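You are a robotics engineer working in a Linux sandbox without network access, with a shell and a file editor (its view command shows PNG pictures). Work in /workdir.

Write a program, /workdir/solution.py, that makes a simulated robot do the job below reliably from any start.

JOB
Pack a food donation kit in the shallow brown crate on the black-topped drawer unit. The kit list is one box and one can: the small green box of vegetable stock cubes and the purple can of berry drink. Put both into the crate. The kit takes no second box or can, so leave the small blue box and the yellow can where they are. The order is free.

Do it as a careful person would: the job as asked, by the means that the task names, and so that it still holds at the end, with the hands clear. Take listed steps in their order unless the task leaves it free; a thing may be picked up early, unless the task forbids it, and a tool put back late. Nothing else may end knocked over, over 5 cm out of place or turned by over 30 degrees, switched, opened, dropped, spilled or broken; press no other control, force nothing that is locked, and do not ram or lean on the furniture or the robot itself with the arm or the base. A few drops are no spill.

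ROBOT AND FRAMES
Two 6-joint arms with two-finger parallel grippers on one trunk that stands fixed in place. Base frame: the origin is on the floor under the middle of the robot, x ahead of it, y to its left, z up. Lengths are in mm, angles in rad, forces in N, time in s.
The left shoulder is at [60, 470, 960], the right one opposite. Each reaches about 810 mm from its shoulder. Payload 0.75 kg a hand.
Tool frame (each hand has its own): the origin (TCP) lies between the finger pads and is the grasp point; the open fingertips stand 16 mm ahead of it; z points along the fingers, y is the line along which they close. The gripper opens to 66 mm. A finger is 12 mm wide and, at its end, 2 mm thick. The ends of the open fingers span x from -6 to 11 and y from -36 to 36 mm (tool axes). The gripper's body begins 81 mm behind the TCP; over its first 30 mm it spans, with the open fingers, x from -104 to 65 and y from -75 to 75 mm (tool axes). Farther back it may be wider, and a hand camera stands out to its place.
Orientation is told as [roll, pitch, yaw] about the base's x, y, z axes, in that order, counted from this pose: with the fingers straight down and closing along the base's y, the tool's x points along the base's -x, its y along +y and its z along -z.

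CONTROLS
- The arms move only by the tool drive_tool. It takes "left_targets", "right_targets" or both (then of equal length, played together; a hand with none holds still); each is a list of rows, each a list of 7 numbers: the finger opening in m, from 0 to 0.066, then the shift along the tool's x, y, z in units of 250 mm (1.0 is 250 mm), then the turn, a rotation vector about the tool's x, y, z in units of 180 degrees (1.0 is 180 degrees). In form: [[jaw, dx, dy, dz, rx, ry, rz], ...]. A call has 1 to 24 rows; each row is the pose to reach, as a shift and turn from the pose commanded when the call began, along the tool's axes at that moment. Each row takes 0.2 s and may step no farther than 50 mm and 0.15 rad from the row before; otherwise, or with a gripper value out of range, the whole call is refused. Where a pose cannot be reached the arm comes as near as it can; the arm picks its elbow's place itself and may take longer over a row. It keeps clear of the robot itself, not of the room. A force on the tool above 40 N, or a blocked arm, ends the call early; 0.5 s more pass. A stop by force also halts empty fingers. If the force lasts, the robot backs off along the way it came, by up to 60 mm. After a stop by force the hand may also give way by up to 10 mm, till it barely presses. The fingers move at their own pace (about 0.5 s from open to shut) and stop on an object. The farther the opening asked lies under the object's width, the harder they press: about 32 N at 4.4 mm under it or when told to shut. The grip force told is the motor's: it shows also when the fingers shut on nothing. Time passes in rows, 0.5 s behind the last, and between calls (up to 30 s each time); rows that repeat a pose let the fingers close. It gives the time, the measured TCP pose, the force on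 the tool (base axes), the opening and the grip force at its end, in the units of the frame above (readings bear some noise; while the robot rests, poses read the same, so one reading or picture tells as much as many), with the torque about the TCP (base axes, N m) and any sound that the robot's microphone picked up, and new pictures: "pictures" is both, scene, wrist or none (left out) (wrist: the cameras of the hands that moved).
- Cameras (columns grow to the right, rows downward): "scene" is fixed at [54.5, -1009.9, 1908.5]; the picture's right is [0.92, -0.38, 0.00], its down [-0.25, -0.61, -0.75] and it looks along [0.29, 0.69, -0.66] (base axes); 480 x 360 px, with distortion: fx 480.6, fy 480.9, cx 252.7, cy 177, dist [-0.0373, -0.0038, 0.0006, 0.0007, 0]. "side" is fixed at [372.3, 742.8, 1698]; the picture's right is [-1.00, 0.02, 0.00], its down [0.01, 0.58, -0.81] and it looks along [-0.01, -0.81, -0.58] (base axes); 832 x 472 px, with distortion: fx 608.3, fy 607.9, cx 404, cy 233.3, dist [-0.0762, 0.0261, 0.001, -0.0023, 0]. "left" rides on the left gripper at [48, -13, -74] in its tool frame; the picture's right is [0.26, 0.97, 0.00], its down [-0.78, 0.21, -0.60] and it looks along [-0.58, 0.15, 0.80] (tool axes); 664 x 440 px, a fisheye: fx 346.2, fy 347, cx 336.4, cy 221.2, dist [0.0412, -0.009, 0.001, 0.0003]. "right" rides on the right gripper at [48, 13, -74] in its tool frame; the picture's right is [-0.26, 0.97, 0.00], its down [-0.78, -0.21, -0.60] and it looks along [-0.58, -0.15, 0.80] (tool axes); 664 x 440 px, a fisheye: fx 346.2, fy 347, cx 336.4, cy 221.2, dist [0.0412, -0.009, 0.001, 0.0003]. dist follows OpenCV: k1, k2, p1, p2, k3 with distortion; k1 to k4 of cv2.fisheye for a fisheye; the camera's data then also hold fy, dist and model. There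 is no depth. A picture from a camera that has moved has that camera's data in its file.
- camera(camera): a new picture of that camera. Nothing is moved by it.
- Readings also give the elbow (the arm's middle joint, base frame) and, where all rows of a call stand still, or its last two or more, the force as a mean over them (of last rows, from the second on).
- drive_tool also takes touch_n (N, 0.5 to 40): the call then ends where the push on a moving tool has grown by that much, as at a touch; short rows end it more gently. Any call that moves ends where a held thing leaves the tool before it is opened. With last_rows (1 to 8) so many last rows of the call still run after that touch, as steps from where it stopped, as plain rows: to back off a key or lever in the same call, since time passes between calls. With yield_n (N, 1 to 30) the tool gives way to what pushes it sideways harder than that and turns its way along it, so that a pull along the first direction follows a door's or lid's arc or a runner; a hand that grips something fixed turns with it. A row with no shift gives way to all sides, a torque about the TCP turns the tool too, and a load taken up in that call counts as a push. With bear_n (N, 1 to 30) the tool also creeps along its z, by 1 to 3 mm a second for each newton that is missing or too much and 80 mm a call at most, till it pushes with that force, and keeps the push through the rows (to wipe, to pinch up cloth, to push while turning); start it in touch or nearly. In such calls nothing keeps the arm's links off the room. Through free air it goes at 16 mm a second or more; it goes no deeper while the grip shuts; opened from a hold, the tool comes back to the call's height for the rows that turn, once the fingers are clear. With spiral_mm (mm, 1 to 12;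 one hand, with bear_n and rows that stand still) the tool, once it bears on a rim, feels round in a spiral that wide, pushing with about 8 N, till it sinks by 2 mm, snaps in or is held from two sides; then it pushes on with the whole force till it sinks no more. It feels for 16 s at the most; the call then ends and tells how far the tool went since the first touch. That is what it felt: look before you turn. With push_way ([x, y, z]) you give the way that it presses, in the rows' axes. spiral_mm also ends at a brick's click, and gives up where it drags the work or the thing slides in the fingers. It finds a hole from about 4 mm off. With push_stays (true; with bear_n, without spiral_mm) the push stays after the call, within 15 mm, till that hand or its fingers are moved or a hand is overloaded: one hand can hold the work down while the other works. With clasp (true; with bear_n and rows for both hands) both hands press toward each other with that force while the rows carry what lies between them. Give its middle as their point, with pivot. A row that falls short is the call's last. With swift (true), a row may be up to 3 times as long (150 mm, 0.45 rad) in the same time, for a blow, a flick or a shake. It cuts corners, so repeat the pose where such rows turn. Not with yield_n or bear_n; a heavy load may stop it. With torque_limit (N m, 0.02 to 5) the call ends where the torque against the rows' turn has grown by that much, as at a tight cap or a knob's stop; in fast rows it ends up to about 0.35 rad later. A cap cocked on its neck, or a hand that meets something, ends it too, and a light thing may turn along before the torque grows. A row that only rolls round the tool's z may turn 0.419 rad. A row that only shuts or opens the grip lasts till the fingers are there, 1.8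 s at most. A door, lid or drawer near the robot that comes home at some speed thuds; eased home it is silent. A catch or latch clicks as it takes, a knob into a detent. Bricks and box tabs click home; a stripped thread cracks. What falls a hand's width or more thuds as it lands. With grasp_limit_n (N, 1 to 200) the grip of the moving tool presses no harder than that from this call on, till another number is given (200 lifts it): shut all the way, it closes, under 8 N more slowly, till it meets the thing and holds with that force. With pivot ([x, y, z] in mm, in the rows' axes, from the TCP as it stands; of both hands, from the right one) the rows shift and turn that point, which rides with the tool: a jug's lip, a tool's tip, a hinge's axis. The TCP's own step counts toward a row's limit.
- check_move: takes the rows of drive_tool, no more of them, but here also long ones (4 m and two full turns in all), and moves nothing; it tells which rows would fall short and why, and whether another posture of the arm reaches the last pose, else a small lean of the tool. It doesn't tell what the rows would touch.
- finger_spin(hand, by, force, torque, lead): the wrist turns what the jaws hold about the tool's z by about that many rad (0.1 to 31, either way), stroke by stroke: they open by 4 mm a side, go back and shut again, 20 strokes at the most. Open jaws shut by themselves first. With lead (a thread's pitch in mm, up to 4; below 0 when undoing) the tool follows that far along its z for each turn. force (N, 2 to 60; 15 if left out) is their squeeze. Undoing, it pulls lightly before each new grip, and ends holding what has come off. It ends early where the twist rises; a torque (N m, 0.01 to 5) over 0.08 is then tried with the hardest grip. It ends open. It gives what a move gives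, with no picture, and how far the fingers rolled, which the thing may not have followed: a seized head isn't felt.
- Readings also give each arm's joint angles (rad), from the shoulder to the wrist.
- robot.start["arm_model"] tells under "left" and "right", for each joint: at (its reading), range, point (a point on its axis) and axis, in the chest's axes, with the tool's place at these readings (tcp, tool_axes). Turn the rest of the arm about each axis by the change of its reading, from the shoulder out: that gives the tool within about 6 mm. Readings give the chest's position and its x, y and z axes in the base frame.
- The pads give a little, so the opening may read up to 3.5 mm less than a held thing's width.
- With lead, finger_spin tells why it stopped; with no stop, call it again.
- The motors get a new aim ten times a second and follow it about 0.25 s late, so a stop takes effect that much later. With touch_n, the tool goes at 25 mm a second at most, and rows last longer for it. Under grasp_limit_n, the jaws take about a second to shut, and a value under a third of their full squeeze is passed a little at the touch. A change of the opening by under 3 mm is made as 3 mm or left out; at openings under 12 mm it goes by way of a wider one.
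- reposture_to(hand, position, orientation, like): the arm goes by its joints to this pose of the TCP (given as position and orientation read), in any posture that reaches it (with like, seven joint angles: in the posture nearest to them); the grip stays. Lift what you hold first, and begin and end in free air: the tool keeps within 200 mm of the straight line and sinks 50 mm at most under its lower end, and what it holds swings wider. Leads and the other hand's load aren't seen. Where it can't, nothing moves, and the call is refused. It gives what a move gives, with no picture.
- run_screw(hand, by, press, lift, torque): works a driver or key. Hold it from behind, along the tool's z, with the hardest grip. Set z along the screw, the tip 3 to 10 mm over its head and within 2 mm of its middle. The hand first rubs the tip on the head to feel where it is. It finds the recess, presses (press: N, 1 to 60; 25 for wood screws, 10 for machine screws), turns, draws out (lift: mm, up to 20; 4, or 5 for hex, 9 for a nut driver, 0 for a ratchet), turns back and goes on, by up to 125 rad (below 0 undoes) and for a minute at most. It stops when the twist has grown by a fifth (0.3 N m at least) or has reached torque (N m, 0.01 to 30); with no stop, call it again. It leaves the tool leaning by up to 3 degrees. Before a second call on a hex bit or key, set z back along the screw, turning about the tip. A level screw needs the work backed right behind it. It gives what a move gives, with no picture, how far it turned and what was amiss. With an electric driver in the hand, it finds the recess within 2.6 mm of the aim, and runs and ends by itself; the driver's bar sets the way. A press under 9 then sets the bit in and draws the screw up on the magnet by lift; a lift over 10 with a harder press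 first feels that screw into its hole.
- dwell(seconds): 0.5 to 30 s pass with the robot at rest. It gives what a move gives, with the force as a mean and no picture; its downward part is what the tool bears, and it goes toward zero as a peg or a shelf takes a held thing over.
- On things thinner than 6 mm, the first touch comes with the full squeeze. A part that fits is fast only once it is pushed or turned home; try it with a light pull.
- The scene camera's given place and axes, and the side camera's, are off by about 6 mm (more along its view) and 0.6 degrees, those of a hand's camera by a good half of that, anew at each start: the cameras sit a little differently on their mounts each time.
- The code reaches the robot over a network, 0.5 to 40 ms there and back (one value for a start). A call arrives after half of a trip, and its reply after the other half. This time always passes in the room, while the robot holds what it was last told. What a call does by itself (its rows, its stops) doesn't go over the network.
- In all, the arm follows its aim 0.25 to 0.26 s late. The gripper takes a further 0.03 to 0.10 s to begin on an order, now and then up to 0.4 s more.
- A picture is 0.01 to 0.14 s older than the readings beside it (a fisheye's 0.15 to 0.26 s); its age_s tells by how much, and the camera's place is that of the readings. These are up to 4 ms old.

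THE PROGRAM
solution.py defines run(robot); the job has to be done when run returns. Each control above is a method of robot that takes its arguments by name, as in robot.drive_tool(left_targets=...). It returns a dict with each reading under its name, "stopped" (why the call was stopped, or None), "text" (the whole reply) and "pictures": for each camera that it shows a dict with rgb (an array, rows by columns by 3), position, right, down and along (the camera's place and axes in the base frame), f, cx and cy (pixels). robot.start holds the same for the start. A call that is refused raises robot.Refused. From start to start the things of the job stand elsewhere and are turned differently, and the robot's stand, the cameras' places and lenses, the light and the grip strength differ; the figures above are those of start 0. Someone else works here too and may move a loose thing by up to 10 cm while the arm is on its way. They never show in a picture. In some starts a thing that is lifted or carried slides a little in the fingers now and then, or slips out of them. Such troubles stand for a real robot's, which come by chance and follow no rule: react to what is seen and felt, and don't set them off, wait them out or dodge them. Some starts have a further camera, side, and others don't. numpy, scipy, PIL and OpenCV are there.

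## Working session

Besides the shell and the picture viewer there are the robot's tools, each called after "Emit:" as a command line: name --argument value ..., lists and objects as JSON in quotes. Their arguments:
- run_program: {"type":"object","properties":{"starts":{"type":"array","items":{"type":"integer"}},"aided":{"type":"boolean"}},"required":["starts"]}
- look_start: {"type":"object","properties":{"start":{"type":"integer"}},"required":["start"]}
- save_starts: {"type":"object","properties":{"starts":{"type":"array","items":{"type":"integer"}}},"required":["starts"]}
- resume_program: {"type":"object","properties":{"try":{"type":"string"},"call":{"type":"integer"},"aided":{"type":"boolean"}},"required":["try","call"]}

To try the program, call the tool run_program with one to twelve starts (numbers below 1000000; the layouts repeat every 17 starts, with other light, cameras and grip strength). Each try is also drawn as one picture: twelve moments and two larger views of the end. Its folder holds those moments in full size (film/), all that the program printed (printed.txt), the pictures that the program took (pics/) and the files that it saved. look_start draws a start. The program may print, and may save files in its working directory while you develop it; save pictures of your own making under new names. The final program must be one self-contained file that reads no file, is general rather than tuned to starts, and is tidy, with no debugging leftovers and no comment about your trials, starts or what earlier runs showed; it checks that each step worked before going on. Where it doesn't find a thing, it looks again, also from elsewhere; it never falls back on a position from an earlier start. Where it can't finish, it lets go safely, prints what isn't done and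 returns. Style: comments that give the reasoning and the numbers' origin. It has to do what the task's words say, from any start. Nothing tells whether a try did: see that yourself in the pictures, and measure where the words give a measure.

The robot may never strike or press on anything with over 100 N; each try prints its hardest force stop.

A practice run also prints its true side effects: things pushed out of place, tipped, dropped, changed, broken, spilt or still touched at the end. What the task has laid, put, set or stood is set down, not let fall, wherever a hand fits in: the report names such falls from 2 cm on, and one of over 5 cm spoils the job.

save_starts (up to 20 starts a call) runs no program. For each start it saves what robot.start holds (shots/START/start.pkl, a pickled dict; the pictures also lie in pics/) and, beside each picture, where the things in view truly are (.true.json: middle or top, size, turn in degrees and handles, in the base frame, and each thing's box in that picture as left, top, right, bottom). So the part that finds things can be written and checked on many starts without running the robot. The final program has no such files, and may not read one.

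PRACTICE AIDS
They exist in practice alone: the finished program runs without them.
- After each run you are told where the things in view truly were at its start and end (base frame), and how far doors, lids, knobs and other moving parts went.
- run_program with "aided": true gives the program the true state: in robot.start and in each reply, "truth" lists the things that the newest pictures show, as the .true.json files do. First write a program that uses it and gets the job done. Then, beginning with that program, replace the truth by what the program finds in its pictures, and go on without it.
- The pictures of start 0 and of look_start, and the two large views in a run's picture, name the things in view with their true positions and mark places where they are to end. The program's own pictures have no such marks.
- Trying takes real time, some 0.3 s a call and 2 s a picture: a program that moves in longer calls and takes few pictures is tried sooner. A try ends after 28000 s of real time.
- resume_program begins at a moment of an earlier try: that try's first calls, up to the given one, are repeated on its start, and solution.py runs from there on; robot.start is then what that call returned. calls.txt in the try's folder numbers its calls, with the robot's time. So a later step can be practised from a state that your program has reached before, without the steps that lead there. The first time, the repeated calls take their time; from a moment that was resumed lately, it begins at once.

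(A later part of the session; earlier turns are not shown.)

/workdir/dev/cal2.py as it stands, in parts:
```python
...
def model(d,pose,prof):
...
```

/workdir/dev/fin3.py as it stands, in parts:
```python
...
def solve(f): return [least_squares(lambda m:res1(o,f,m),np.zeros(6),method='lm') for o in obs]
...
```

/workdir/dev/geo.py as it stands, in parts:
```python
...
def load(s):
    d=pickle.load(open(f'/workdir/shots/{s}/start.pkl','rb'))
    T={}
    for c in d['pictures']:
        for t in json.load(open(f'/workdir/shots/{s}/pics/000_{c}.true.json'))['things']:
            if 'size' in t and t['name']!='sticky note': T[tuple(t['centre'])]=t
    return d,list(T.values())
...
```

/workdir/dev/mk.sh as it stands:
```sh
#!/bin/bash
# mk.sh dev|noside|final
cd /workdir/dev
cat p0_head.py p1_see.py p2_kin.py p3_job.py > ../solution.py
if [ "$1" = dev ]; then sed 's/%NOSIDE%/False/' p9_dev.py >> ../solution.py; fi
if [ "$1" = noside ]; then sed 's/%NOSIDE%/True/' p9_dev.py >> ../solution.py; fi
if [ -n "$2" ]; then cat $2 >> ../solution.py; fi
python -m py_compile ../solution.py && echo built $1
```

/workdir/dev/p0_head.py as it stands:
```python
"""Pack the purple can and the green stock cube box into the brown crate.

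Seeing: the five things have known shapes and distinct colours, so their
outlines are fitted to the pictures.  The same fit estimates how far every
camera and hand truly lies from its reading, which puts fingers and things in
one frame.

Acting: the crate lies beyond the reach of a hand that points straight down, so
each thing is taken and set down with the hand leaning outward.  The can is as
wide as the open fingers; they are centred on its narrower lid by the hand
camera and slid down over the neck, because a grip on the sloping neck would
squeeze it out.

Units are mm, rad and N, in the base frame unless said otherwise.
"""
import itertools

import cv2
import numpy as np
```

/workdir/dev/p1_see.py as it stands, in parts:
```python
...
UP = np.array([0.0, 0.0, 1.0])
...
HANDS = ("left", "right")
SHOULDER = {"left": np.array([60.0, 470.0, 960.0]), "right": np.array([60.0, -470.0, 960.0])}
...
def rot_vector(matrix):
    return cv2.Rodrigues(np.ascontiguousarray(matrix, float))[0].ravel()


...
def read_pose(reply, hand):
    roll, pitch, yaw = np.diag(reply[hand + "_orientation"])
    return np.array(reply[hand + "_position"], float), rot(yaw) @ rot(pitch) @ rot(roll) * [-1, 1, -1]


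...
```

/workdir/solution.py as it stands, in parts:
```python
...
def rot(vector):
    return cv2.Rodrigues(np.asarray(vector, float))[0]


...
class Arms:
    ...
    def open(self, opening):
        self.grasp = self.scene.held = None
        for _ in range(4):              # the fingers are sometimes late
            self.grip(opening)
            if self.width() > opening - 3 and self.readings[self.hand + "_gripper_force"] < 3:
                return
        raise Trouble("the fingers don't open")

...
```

View /workdir/runs/008_start7/film.png

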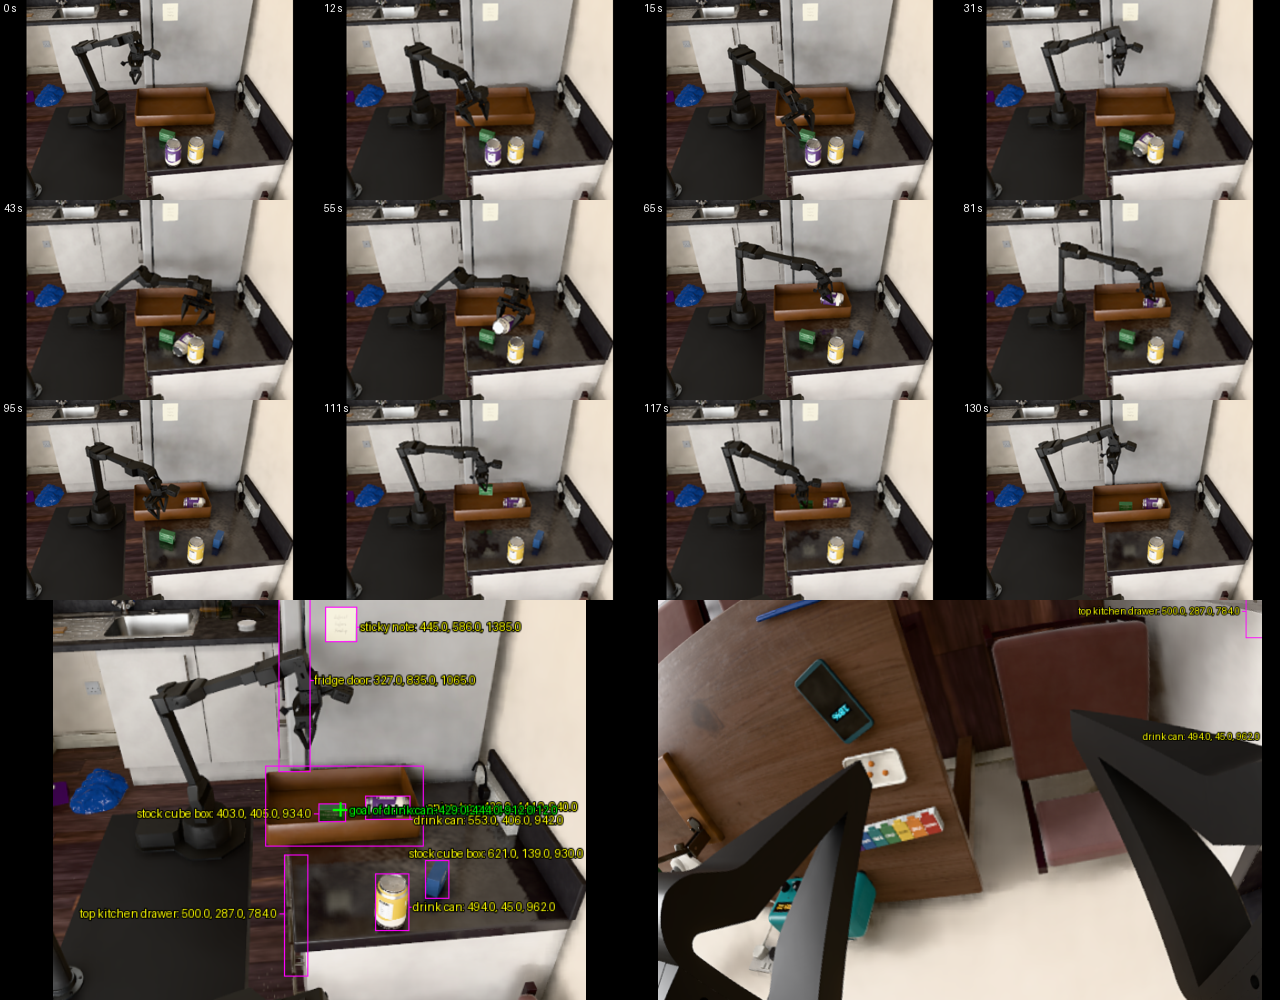

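```bash
cd /workdir/dev && ./mk.sh final >/dev/null && cp ../solution.py sol_final_tmp.py && ./mk.sh dev >/dev/null && cat > lag.py <<'E'
import pickle,sys,glob,numpy as np
from sol_final_tmp import *
np.set_printoptions(precision=1,suppress=True,linewidth=200)
def fk(model,q,chest):
    R=np.eye(3);t=np.zeros(3);J=[]
    for j,a in zip(model['joints'],q):
        ax=R@np.array(j['axis']);p=R@np.array(j['point'])+t
        J.append((ax,p))
        Q=rot(ax*(a-j['at']));R=Q@R;t=Q@(t-p)+p
    return R@np.array(model['tcp'])+t+chest,R@np.array(model['tool_axes']).T,J
log=pickle.load(open('../runs/008_start1/log.pkl','rb'))
print(log[0][2]['arm_model']['right'])
print([k for k in log[1][2]]); print(log[1][2]['text'])
E
python lag.py
```

```text
{'at': [0.61889, -0.28885, 0.0, 1.52646, 0.00244, 1.91288, 0.61889], 'range': [[-3.05433, 3.05433], [-1.81514, 1.22173], [0.0, 0.0], [0.03491, 3.10669], [-3.05433, 3.05433], [-1.8326, 2.19911], [-3.05433, 3.05433]], 'point': [[60.0, -470.0, -48.1], [60.0, -470.0, 0.0], [60.0, -470.0, 0.0], [36.9, -486.5, 304.5], [190.8, -376.8, 370.0], [267.8, -322.0, 402.7], [266.9, -322.3, 297.9]], 'axis': [[0.0, 0.0, 1.0], [-0.5802, 0.8145, 0.0], [0.0, 0.0, 0.0], [-0.5802, 0.8145, 0.0], [0.7697, 0.5483, 0.3271], [-0.5809, 0.814, 0.0024], [-0.0086, -0.0033, -1.0]], 'slides': [False, False, False, False, False, False, False], 'tcp': [266.2, -322.6, 202.9], 'tool_axes': [[-1.0, 0.0, 0.0078], [-0.0001, 1.0, -0.0032], [-0.0078, -0.0033, -1.0]]}
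['stopped', 'text', 't', 'left_position', 'left_orientation', 'left_wrist_force', 'left_wrist_torque', 'left_grip_width', 'left_gripper_force', 'left_joint angles', 'left_elbow', 'right_position', 'right_orientation', 'right_wrist_force', 'right_wrist_torque', 'right_grip_width', 'right_gripper_force', 'right_joint angles', 'right_elbow', "right joints allow a turn about the tool's z of", 'chest position', 'chest axes', 'pictures']
t: 4.5
left_position: [300.3, 470.7, 1158.1]
left_orientation: [0.004, 0.007, 0.0]
left_wrist_force: [-1.5, 1.1, -1.0]
left_wrist_torque: [-0.12, -0.01, -0.11]
left_grip_width: 66.0
left_gripper_force: 0.1
left_joint angles: [0.0, -0.337, 0.0, 1.585, -0.003, 1.901, -0.003]
left_elbow: [17.1, 470.1, 1263.0]
right_position: [188.9, -278.9, 1151.4]
right_orientation: [0.02, -0.058, 0.955]
right_wrist_force: [5.9, 7.2, 9.1]
right_wrist_torque: [-0.31, 0.1, -0.05]
right_grip_width: 66.0
right_gripper_force: 0.0
right_joint angles: [0.96, -0.415, 0.0, 1.674, 0.019, 1.826, 0.01]
right_elbow: [22.0, -524.8, 1259.0]
right joints allow a turn about the tool's z of: [2.967, -2.967]
chest position: [-0.1, -0.1, 960.1]
chest axes: [[1.0, 0.0, 0.0], [0.0, 1.0, 0.0], [0.0, 0.0, 1.0]]
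```

```bash
cd /workdir/dev && cat > lag.py <<'E'
import pickle,sys,glob,numpy as np
from sol_final_tmp import *
np.set_printoptions(precision=1,suppress=True,linewidth=200)
def fk(m,q):
    R=np.eye(3);t=np.zeros(3);J=[]
    for at,pt,ax,a in zip(m['at'],m['point'],m['axis'],q):
        ax=R@np.array(ax);p=R@np.array(pt)+t
        J.append((ax,p))
        Q=rot(ax*(a-at));R=Q@R;t=Q@(t-p)+p
    tcp=R@np.array(m['tcp'])+t
    return tcp,R@np.array(m['tool_axes']).T,np.array([np.r_[np.cross(ax,tcp-p),ax] for ax,p in J]).T
for run in sys.argv[1:]:
    log=pickle.load(open(f'../runs/{run}/log.pkl','rb'))
    st=log[0][2]; cmd={h:read_pose(st,h) for h in HANDS}; prev={h:np.array(st[h+'_joint angles']) for h in HANDS}
    print('==',run)
    for i,(name,kw,r) in enumerate(log):
        if name!='drive_tool': continue
        h='left' if 'left_targets' in kw else 'right'; row=np.array(kw[h+'_targets'][-1])
        at,ax=cmd[h]; cmd[h]=(at+ax@row[1:4]*250, ax@rot(row[4:]*np.pi))
        m=read_pose(r,h); q=np.array(r[h+'_joint angles'])
        e=np.r_[m[0]-cmd[h][0],rot_vector(m[1]@cmd[h][1].T)]
        J=fk(st['arm_model'][h],q)[2][:,[0,1,3,4,5,6]]
        dq=np.linalg.solve(J,e)
        b=np.arctan2(*(m[0]-SHOULDER[h])[1::-1])
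        print(f"{i:3d} r={np.linalg.norm((m[0]-SHOULDER[h])[:2]):.0f} z={m[0][2]:.0f} e={e[:3]@rot(b*UP)} dq(mrad)={dq*1000} move={(q-prev[h])[[0,1,3,4,5,6]]*1000} w={r[h+'_grip_width']:.0f}", 'STOP' if r['stopped'] else '')
        prev[h]=q
        if r['stopped']: cmd[h]=m
E
python lag.py 008_start1 008_start7 | cut -c1-190
```

```text
== 008_start1
  1 r=231 z=1151 e=[ 1.5 -0.1 -1.9] dq(mrad)=[ 1.6  8.9 -0.5 -2.5  1.3  2.4] move=[ 340. -127.  147.   17.  -87. -610.] w=66 
  6 r=230 z=1151 e=[ 1.2 -0.  -2.1] dq(mrad)=[ 1.3  7.6  1.2 -1.5  0.8  2.4] move=[0. 0. 2. 2. 0. 0.] w=66 
  7 r=201 z=1111 e=[ 0.3 -0.   0.1] dq(mrad)=[ 1.7  4.3 -3.5 -2.1  3.6 -3.4] move=[ -59. -500.  525.   45. -578.  -76.] w=66 
 11 r=242 z=1054 e=[-2.3 -1.5  3.8] dq(mrad)=[ -8.1 -13.6  -3.8   2.2   9.8  -9.3] move=[  26.  119.  148.  -15. -269.   35.] w=66 
 15 r=291 z=1041 e=[-3.7 -1.2 -3. ] dq(mrad)=[-3.1 -8.9 13.2 -2.7  2.  -5.4] move=[  21.  206.  -70.   -9. -113.   21.] w=66 
 16 r=297 z=988 e=[-0.  -0.6  2.7] dq(mrad)=[-1.7 -5.6 -4.3 -1.2  6.  -4.7] move=[   3.   58.  154.   12. -232.  -13.] w=66 
 17 r=293 z=981 e=[0.2 0.2 1.1] dq(mrad)=[ 0.  -2.  -1.3  2.   0.6 -9. ] move=[ -2.   0.  21.   2. -11.  -5.] w=66 
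 18 r=293 z=980 e=[0.1 0.1 0.8] dq(mrad)=[-0.5 -2.3 -0.1  2.4 -0.4 -8.1] move=[ 0.  0.  2.  2. -2.  0.] w=65 
 19 r=293 z=1070 e=[ -0.4  -0.8 -10. ] dq(mrad)=[-7.1 17.  12.3  7.6  1.  -9.8] move=[  -8.  -47. -288.  -13.  365.   19.] w=65 
 20 r=292 z=1079 e=[ -1.2  -0.8 -11.5] dq(mrad)=[-4.4 17.6 13.8  2.8  6.5 -0.1] move=[ 12. -18. -11. -12.   4.  16.] w=65 
 21 r=538 z=1097 e=[-2.6  1.6 -7.6] dq(mrad)=[ 1.1 -1.2 21.1  5.5 -3.2 -5.4] move=[-388.  817. -872.   60.   33.  -82.] w=65 
 22 r=633 z=1085 e=[  0.1   1.4 -10.7] dq(mrad)=[ 0.9 17.5 -5.4  4.4 15.7 -3.6] move=[ -45.  405. -597.  -63.  166.   92.] w=65 
 27 r=632 z=983 e=[  1.7  -1.5 -23.9] dq(mrad)=[ -1.6  44.5 -13.2  -3.3  10.6  -2.5] move=[   2.   -5.  328.    5. -264.  -14.] w=65 
 28 r=632 z=983 e=[  1.6  -1.6 -17.8] dq(mrad)=[ -3.2  38.2 -20.5   2.3  19.1  -8. ] move=[ -4.  -4.   9.  14. -10.  -8.] w=65 
 29 r=632 z=983 e=[  1.4  -1.2 -12. ] dq(mrad)=[ -0.9  26.5 -14.9  -4.2  12.    0.6] move=[  4.  -9.  19. -11. -23.  10.] w=65 
 30 r=632 z=983 e=[ 1.6 -0.9 -6. ] dq(mrad)=[  0.3  16.8 -13.6  -7.5   8.5   0.7] move=[  0.  -7.  15.   2. -23.  -3.] w=65 
 31 r=631 z=981 e=[ 0.8 -0.3 -8.6] dq(mrad)=[-0.  17.  -6.5 -2.1  5.   0.2] move=[ 0.  0.  9.  5. -3.  0.] w=66 
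 32 r=630 z=1065 e=[-0.5  0.1 -2. ] dq(mrad)=[-0.4  4.6 -4.9  2.1  9.6  0.5] move=[  -2.    9. -295.   -3.  282.    8.] w=66 
 33 r=631 z=1074 e=[  0.9  -0.1 -12.8] dq(mrad)=[-2.  19.4 -1.1  6.   8.9 -0.5] move=[  0.   0. -24.   0.   9.   0.] w=66 
 34 r=632 z=1078 e=[  3.1  -1.6 -19.5] dq(mrad)=[-3.9 33.9 -7.6  4.9 10.1 -3. ] move=[  0.   0. -11.  -5.   4.   0.] w=66 
 35 r=509 z=1122 e=[  6.8  -2.4 -11.3] dq(mrad)=[ -6.2  35.8 -19.8   4.6   7.1  -6.3] move=[  -2. -363.  365.   -2.  190.    7.] w=66 
 40 r=341 z=1154 e=[ 3.7 -0.3 -5.6] dq(mrad)=[ 1.2 14.2  2.7 -3.5 -6.4  1. ] move=[ 346. -319.  237.  -28.  436.   42.] w=66 
 45 r=340 z=1154 e=[ 2.8  0.1 -5.5] dq(mrad)=[ 3.4 13.9  2.5 -5.4 -1.8  2.8] move=[ 2.  0.  0. -2.  4.  2.] w=56 
 46 r=377 z=1068 e=[-0.7  0.4  3.4] dq(mrad)=[ 1.4 -7.6 -2.  -1.   1.  -1.4] move=[ -218.    40.   269.   243.  -346. -1147.] w=56 
 50 r=394 z=995 e=[ 0.9 -2.8  4. ] dq(mrad)=[-6.1 -3.4 -9.1 -2.3  6.5 -5.4] move=[  52.   82.  145.   -2. -227.   16.] w=56 
 54 r=402 z=942 e=[ 0.8 -1.7  3.7] dq(mrad)=[-2.1 -6.7 -4.2 -5.   2.2  3.2] move=[  44.   75.   86.    9. -162.    4.] w=56 
 55 r=401 z=940 e=[ 0.1 -0.8  1.2] dq(mrad)=[ 1.  -3.5 -0.2 -7.  -1.4  7.6] move=[ 1.  3.  3.  2. -2.  0.] w=28 
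 56 r=402 z=1025 e=[  0.8  -0.4 -13.6] dq(mrad)=[-0.6 28.6  7.  -0.  -2.7  4.7] move=[  -1.  -47. -234.  -27.  309.   82.] w=28 
 57 r=401 z=1039 e=[  1.4  -0.4 -14.1] dq(mrad)=[ 0.2 31.4  4.5 -1.5  0.6  3.3] move=[  3. -28. -12.  -7.   5.   0.] w=28 
 58 r=583 z=1065 e=[-0.7  2.5 -3.1] dq(mrad)=[  3.9  12.9 -16.3   1.1  20.5  -7.9] move=[ -38.  564. -916. -200.  109.  993.] w=28 
 63 r=586 z=963 e=[ 1.3 -0.6  1.4] dq(mrad)=[  0.5   8.4 -20.2  -4.6  13.6   3.7] move=[  -2.   61.  214.   -2. -168.   22.] w=28 
 64 r=585 z=956 e=[ 0.8 -0.7  0.1] dq(mrad)=[  0.8  10.5 -20.4  -6.2  16.8   4.2] move=[  0.   2.  20.   0. -17.   0.] w=28 
 65 r=586 z=952 e=[1.5 0.4 1.9] dq(mrad)=[  1.8  10.5 -25.9  -3.3  19.    5.1] move=[  0.   2.  12.   5. -16.   0.] w=28 
 66 r=586 z=946 e=[1.3 0.5 1.9] dq(mrad)=[  0.7   9.  -23.2   0.2  17.8   3.8] move=[  0.   1.  17.   0. -19.   0.] w=28 
 67 r=586 z=943 e=[1.8 0.2 5. ] dq(mrad)=[ -0.8   4.1 -23.3   3.6  15.8   1.9] move=[  0.  -1.  14.  -2. -20.  -1.] w=28 
 68 r=587 z=942 e=[ 2.   0.3 10.8] dq(mrad)=[ -1.6  -8.  -18.9   6.5  11.6   0.6] move=[  0. -11.  23.   0. -22.   0.] w=28 
 69 r=587 z=940 e=[ 2.9  0.2 14.5] dq(mrad)=[  0.8 -12.4 -22.1  -1.6  11.4   6.2] move=[  3.  -2.  12.  -8. -19.   5.] w=28 
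 70 r=588 z=938 e=[ 3.9  0.2 18.3] dq(mrad)=[  1.8 -14.3 -30.4  -4.4  16.5   6.4] move=[  0.   0.   9.   1. -14.   0.] w=28 
 71 r=587 z=928 e=[ 2.6 -0.2  8.7] dq(mrad)=[  1.1  -3.2 -21.2  -4.7  12.3   3.2] move=[-1. 13.  7.  2. -2. -5.] w=56 
 72 r=587 z=1008 e=[-0.1 -0.4 -2.2] dq(mrad)=[  0.4   8.8 -10.1  -3.1  10.1   1.3] move=[  -2.   17. -304.    5.  293.   -4.] w=56 
 73 r=589 z=1008 e=[  1.9  -0.1 -22.9] dq(mrad)=[  0.3  49.8 -21.3  -1.2  18.6   3.2] move=[ -2.  -5.  16.   2. -23.  -2.] w=56 
 74 r=587 z=1027 e=[  3.3  -0.7 -24.8] dq(mrad)=[ -0.6  56.1 -26.3  -1.8  20.8   3.2] move=[  0. -32.   0.  -2.  -3.   0.] w=56 
 75 r=476 z=1141 e=[  5.5  -2.  -10.9] dq(mrad)=[ -3.1  32.5 -14.6  -2.6  10.   -1. ] move=[  -2. -462.  361.   -1.   54.    0.] w=56 
== 008_start7
  1 r=459 z=1143 e=[-3.6  1.9 -0.1] dq(mrad)=[  0.3  -6.8   8.1 -10.3   8.2   8.9] move=[ 311.  528. -497.   -7. -323. -647.] w=66 
  6 r=460 z=1143 e=[-2.7  0.9  0.5] dq(mrad)=[-0.  -6.4  6.3 -4.2  4.7  5.9] move=[ 0.  2. -2.  6. -3. -5.] w=66 
  7 r=468 z=1094 e=[  3.2   0.7 -12. ] dq(mrad)=[-0.6 29.4 -7.7 -2.7 12.9  0.4] move=[  -2. -220.  544.  -30. -653.    7.] w=66 
 11 r=496 z=1069 e=[-2.2  1.5  3. ] dq(mrad)=[-1.9 -9.2  2.1 -3.3  5.   4.7] move=[  -7.   65.   34.    7. -162.   -2.] w=66 
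 12 r=500 z=1053 e=[-2.2  2.1  2.9] dq(mrad)=[ -3.3 -12.7  10.1  -3.4  -6.5   0.2] move=[ -2.  31.   1.   2.  -5. -11.] w=66 
 16 r=548 z=1046 e=[-2.8  1.2 -0.7] dq(mrad)=[-0.4 -7.2 11.1 -6.5  0.6  3.3] move=[   4.  178. -228.   -4.   82.    4.] w=66 
 17 r=551 z=990 e=[-0.4  0.9  4.7] dq(mrad)=[-0.4 -5.3 -8.5 -5.1 14.1  5.1] move=[  -2.   39.  139.    0. -196.    3.] w=66 
 18 r=548 z=981 e=[-0.8  0.4  1.2] dq(mrad)=[ 0.3 -3.3  0.4 -4.5  3.9  7.4] move=[  0.   0.  28.   0. -22.   0.] w=66 
 19 r=548 z=981 e=[-0.8  0.4  1. ] dq(mrad)=[-0.2 -3.1  0.8 -2.   3.3  3.4] move=[ 0.  0.  0.  0. -2.  0.] w=65 
 20 r=551 z=1049 e=[  2.4   0.3 -30.6] dq(mrad)=[ 0.1 49.   8.  -2.1  3.   4.7] move=[   0.    0. -253.    5.  316.   -8.] w=65 
 21 r=546 z=1092 e=[  2.5  -0.2 -19.2] dq(mrad)=[ 0.1 31.3  2.6  1.3  7.8 -1.1] move=[  0. -63. -22.   6.   7. -11.] w=0 STOP
 22 r=546 z=1092 e=[0.  0.  0.1] dq(mrad)=[-0.6 -0.  -0.3  1.9  0.3 -3.2] move=[0. 0. 0. 0. 0. 0.] w=56 
 23 r=326 z=1152 e=[ 2.3  2.  -4.4] dq(mrad)=[-14.8   8.1   6.1  14.1  -7.3 -13.8] move=[-754. -370.  120.   14.  796.   -7.] w=56 
 28 r=460 z=1156 e=[-4.   1.9  3.7] dq(mrad)=[ -6.4 -26.6  29.2   5.6 -17.3   2.7] move=[ 599.  431. -555.  -37.   17.   25.] w=56 
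 33 r=460 z=1156 e=[-3.8  1.3  4. ] dq(mrad)=[ -3.5 -23.5  23.3   2.2 -12.8  -1.2] move=[  1.   5. -11.  -4.   7.  -2.] w=66 
 34 r=531 z=1043 e=[ 0.3 -1.4  3.6] dq(mrad)=[ 2.9 -3.8 -7.6 -1.1  0.1  6.6] move=[ -450.   503.   -76.  1173.    65. -1712.] w=66 
 35 r=535 z=998 e=[  2.3   1.6 -16.8] dq(mrad)=[ -3.9  56.6 -35.   20.6  17.8  17.1] move=[  19.  120. -152. -136.   64.  -16.] w=66 
 39 r=538 z=998 e=[  3.1   1.3 -14.7] dq(mrad)=[ -5.5  45.3 -27.   14.2  14.2   0.5] move=[ 136. -185.  122. -450. -181.  -35.] w=66 
 43 r=537 z=937 e=[  1.3   1.1 -15.8] dq(mrad)=[ -0.2  38.8 -17.5  -4.2   6.1   7.4] move=[  67.    4.  204.    9. -175.  -23.] w=66 
 44 r=537 z=937 e=[  1.    0.8 -15.9] dq(mrad)=[ -0.5  35.5 -10.5  -1.6   1.1   4.3] move=[ 0. -4.  5.  3. -3. -5.] w=65 
 45 r=535 z=1052 e=[ 1.8  0.1 -0.2] dq(mrad)=[  3.2  11.6 -26.3  -8.3   5.9  13.6] move=[ -89.   30. -291.  354.  284.  138.] w=65 
 46 r=536 z=1040 e=[ 0.7 -0.5  2.7] dq(mrad)=[  2.1   1.7 -15.1  -2.7   3.5   5.4] move=[ -4.  16.  24.   9.  -7. -16.] w=65 
 47 r=493 z=1011 e=[  3.8  -3.2 -12.8] dq(mrad)=[ -1.   38.7 -15.4  23.7  14.4 -18.8] move=[-174. -601.  911. -529. -887.  913.] w=65 
 48 r=485 z=1022 e=[  0.8  -3.3 -15.1] dq(mrad)=[ -1.4  28.1   2.9  28.2   1.4 -14.1] move=[ -32.  -96.  100. -422. -153.  789.] w=65 
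 53 r=484 z=1034 e=[  1.1   0.1 -23.1] dq(mrad)=[ -9.9  40.    8.8  31.2  -1.3 -22.5] move=[  4.   0. -44. -30.  63.   9.] w=65 
 54 r=485 z=1040 e=[  1.6   1.7 -24.9] dq(mrad)=[-13.8  43.2   9.3  33.6  -1.6 -28.6] move=[ 5. -8. -7. -7.  0.  7.] w=65 
 55 r=495 z=1036 e=[  3.2  -2.9 -19.6] dq(mrad)=[ 0.9 41.1 -3.  19.2  3.5 -6.4] move=[ -96.  -11.   65.   12. -150.  -23.] w=65 
 60 r=495 z=985 e=[-0.1 -2.2  2.5] dq(mrad)=[ 0.4 -3.6 -4.5 22.5  8.  -8.2] move=[ -19.   40.  145.   30. -222.  -38.] w=65 
 61 r=495 z=977 e=[-0.1 -2.1  1.1] dq(mrad)=[ -0.4  -1.6  -2.   26.2   3.6 -12.9] move=[ -2.   9.  14.   0. -24.   0.] w=65 
 62 r=497 z=971 e=[ 1.1 -2.3  1. ] dq(mrad)=[  0.2   1.3  -4.7  26.9   1.3 -13.1] move=[  0.  10.   7.   0. -20.   1.] w=65 
 63 r=496 z=964 e=[ 0.8 -1.9  0.4] dq(mrad)=[ -1.    1.8  -4.2  30.4   2.2 -17.3] move=[  0.  11.  12.  -2. -19.   0.] w=65 
 64 r=496 z=959 e=[ 0.9 -1.7  0.6] dq(mrad)=[ -1.6   1.7  -4.8  33.2   3.  -20.5] move=[ -2.   9.   9.   0. -19.   0.] w=65 
 65 r=497 z=958 e=[ 2.  -1.9  5.5] dq(mrad)=[ -0.9  -5.1  -9.   32.2   3.8 -19.2] move=[  0.   1.   7.   0. -19.   0.] w=65 
 66 r=498 z=955 e=[ 2.2 -1.7  9.2] dq(mrad)=[ -1.9 -12.9  -6.7  37.3  -1.6 -24.2] move=[  0.   4.   8.  -1. -21.   2.] w=65 
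 67 r=500 z=955 e=[ 4.6 -2.3 15.3] dq(mrad)=[ -0.9 -18.2 -16.3  41.4   1.2 -26.8] move=[  0.   3.   4.  -2. -19.   2.] w=65 
 68 r=499 z=946 e=[ 4.1 -2.   6.4] dq(mrad)=[ -1.2  -2.2 -13.6  40.1  -0.4 -25.7] move=[ 0. 16.  0.  0.  0. -2.] w=66 
 69 r=498 z=999 e=[  0.3  -0.7 -17.5] dq(mrad)=[ -3.8  30.3   8.2  20.9  -7.6 -10.3] move=[   0.  -42. -180.   16.  326.  -24.] w=66 
 70 r=498 z=1040 e=[  2.1   0.2 -16.7] dq(mrad)=[ -7.7  30.5   4.9  25.5  -4.7 -13.2] move=[  -3.  -29. -101.   15.  131.   -9.] w=66 
 71 r=434 z=1174 e=[-1.9  2.   3.7] dq(mrad)=[-12.9  -9.2   0.9  18.9  -0.6  -6. ] move=[   5.  153. -786.   -7. 1070.    0.] w=66 
 76 r=382 z=1147 e=[ 3.5 -0.2 -5.6] dq(mrad)=[-1.7 13.6  1.8  4.1 -5.8 -0.6] move=[ 594. -188.  351.  -10.  -82.   37.] w=66 
 81 r=382 z=1147 e=[ 3.2 -0.4 -5.2] dq(mrad)=[-1.1 11.4  3.3  4.1 -7.1  0.1] move=[ 1. -2.  0.  0.  0.  0.] w=56 
 82 r=409 z=1060 e=[ 3.4 -0.6 -6.2] dq(mrad)=[-0.1 21.2 -7.2  2.3  0.8  0. ] move=[  70.  -68.  405.  -86. -508.  284.] w=56 
 86 r=423 z=1010 e=[ 0.3 -0.4  9.6] dq(mrad)=[ -0.9 -14.  -12.3   4.9  10.6  -4. ] move=[ -10.   38.  128.   -1. -208.    5.] w=56 
 87 r=425 z=994 e=[0.4 1.1 9.3] dq(mrad)=[ -3.8 -17.6  -5.7   2.8   2.4  -8.9] move=[ -2.  33.  10.  -7. -17.  -1.] w=56 
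 91 r=438 z=942 e=[ 0.4 -1.9  8.7] dq(mrad)=[  5.6 -16.6  -5.4  -2.7   8.4   5.3] move=[  -2.  100.   45.   -4. -129.   19.] w=56 
 92 r=439 z=942 e=[ 1.7 -2.   8.4] dq(mrad)=[  3.9 -14.4  -6.8   1.7   3.4   1.2] move=[ 0.  2.  0.  5. -9. -4.] w=28 
 93 r=440 z=1017 e=[  0.8  -1.1 -16. ] dq(mrad)=[  2.1  25.2  16.5   0.4 -16.7   3.9] move=[   0.  -37. -219.   13.  300.  -33.] w=28 
 94 r=439 z=1043 e=[  0.7  -0.7 -14.2] dq(mrad)=[ 0.3 23.1 12.7  2.8 -7.4  2.2] move=[  0. -38. -32.   1.  30.  -3.] w=28 
 95 r=350 z=1052 e=[ 1.  -0.2 -6. ] dq(mrad)=[ -8.6  16.3   0.5  17.2   1.8 -14.9] move=[-619. -306.  320.  101.  -39. -267.] w=28 
100 r=352 z=971 e=[ 0.6 -2.1  4.4] dq(mrad)=[ -5.  -10.5  -2.3  24.6  -1.4 -17.6] move=[  24.   52.  226.  -57. -295.   55.] w=28 
101 r=352 z=966 e=[ 0.7 -2.2  4.7] dq(mrad)=[ -3.  -11.6  -2.   21.   -2.  -13. ] move=[  5.   7.  13. -14. -21.  13.] w=28 
102 r=352 z=960 e=[ 0.9 -2.3  5.1] dq(mrad)=[ -0.7 -11.2  -4.   16.7   0.9  -9.2] move=[  0.   9.  12.   0. -17.   0.] w=28 
103 r=352 z=955 e=[ 1.6 -2.2  5.7] dq(mrad)=[ -0.3 -10.7  -6.4  15.3   1.9 -11. ] move=[  0.   9.  10.  -2. -21.   0.] w=28 
104 r=352 z=948 e=[ 1.3 -2.3  5.5] dq(mrad)=[ -2.3 -12.6  -3.3  21.3  -1.1 -15.7] move=[ -5.   5.  18.  11. -26.  -7.] w=28 
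105 r=353 z=947 e=[ 2.1 -2.3  9.8] dq(mrad)=[ -6.1 -21.1  -8.2  30.9   2.7 -26. ] move=[ -2.   0.   7.  -2. -16.   0.] w=28 
106 r=354 z=945 e=[ 3.2 -2.2 13.9] dq(mrad)=[ -6.3 -28.6 -13.4  31.2   6.8 -26.2] move=[  4.   2.   8. -11. -19.  10.] w=28 
107 r=355 z=939 e=[ 4.6 -2.3 14.4] dq(mrad)=[ -5.8 -26.6 -17.   31.3   6.6 -22.4] move=[  0.  14.   7.  -1. -21.   5.] w=28 
108 r=356 z=934 e=[ 6.1 -2.3 14.7] dq(mrad)=[ -4.2 -25.5 -17.9  27.3   1.4 -18.7] move=[  1.  10.  11.  -7. -26.   7.] w=29 
109 r=357 z=930 e=[ 6.9 -2.5 16.6] dq(mrad)=[ -0.7 -30.2 -18.1  19.6  -0.3 -10.7] move=[  4.   6.  12.  -7. -23.  11.] w=28 
110 r=357 z=930 e=[ 7.7  0.3 16.9] dq(mrad)=[ -7.9 -29.8 -18.4  17.4  -4.3  -9.9] move=[-9.  0.  0. -2. -5.  0.] w=55 
111 r=353 z=994 e=[ -0.8  -0.4 -11.5] dq(mrad)=[ -8.   19.3  15.7  17.9 -15.   -9.6] move=[   7.  -21. -237.   40.  398.  -52.] w=56 
112 r=355 z=1032 e=[  1.7   0.2 -12.8] dq(mrad)=[ -9.4  24.2  14.2  15.9 -17.4  -3.9] move=[   2.  -18. -112.    0.  131.    0.] w=56 
113 r=297 z=1159 e=[ 3.7  1.2 -8.9] dq(mrad)=[-15.3  14.6  15.4  16.8 -12.3 -12.3] move=[  -2.  -87. -351.    7.  536.  -37.] w=56 
```

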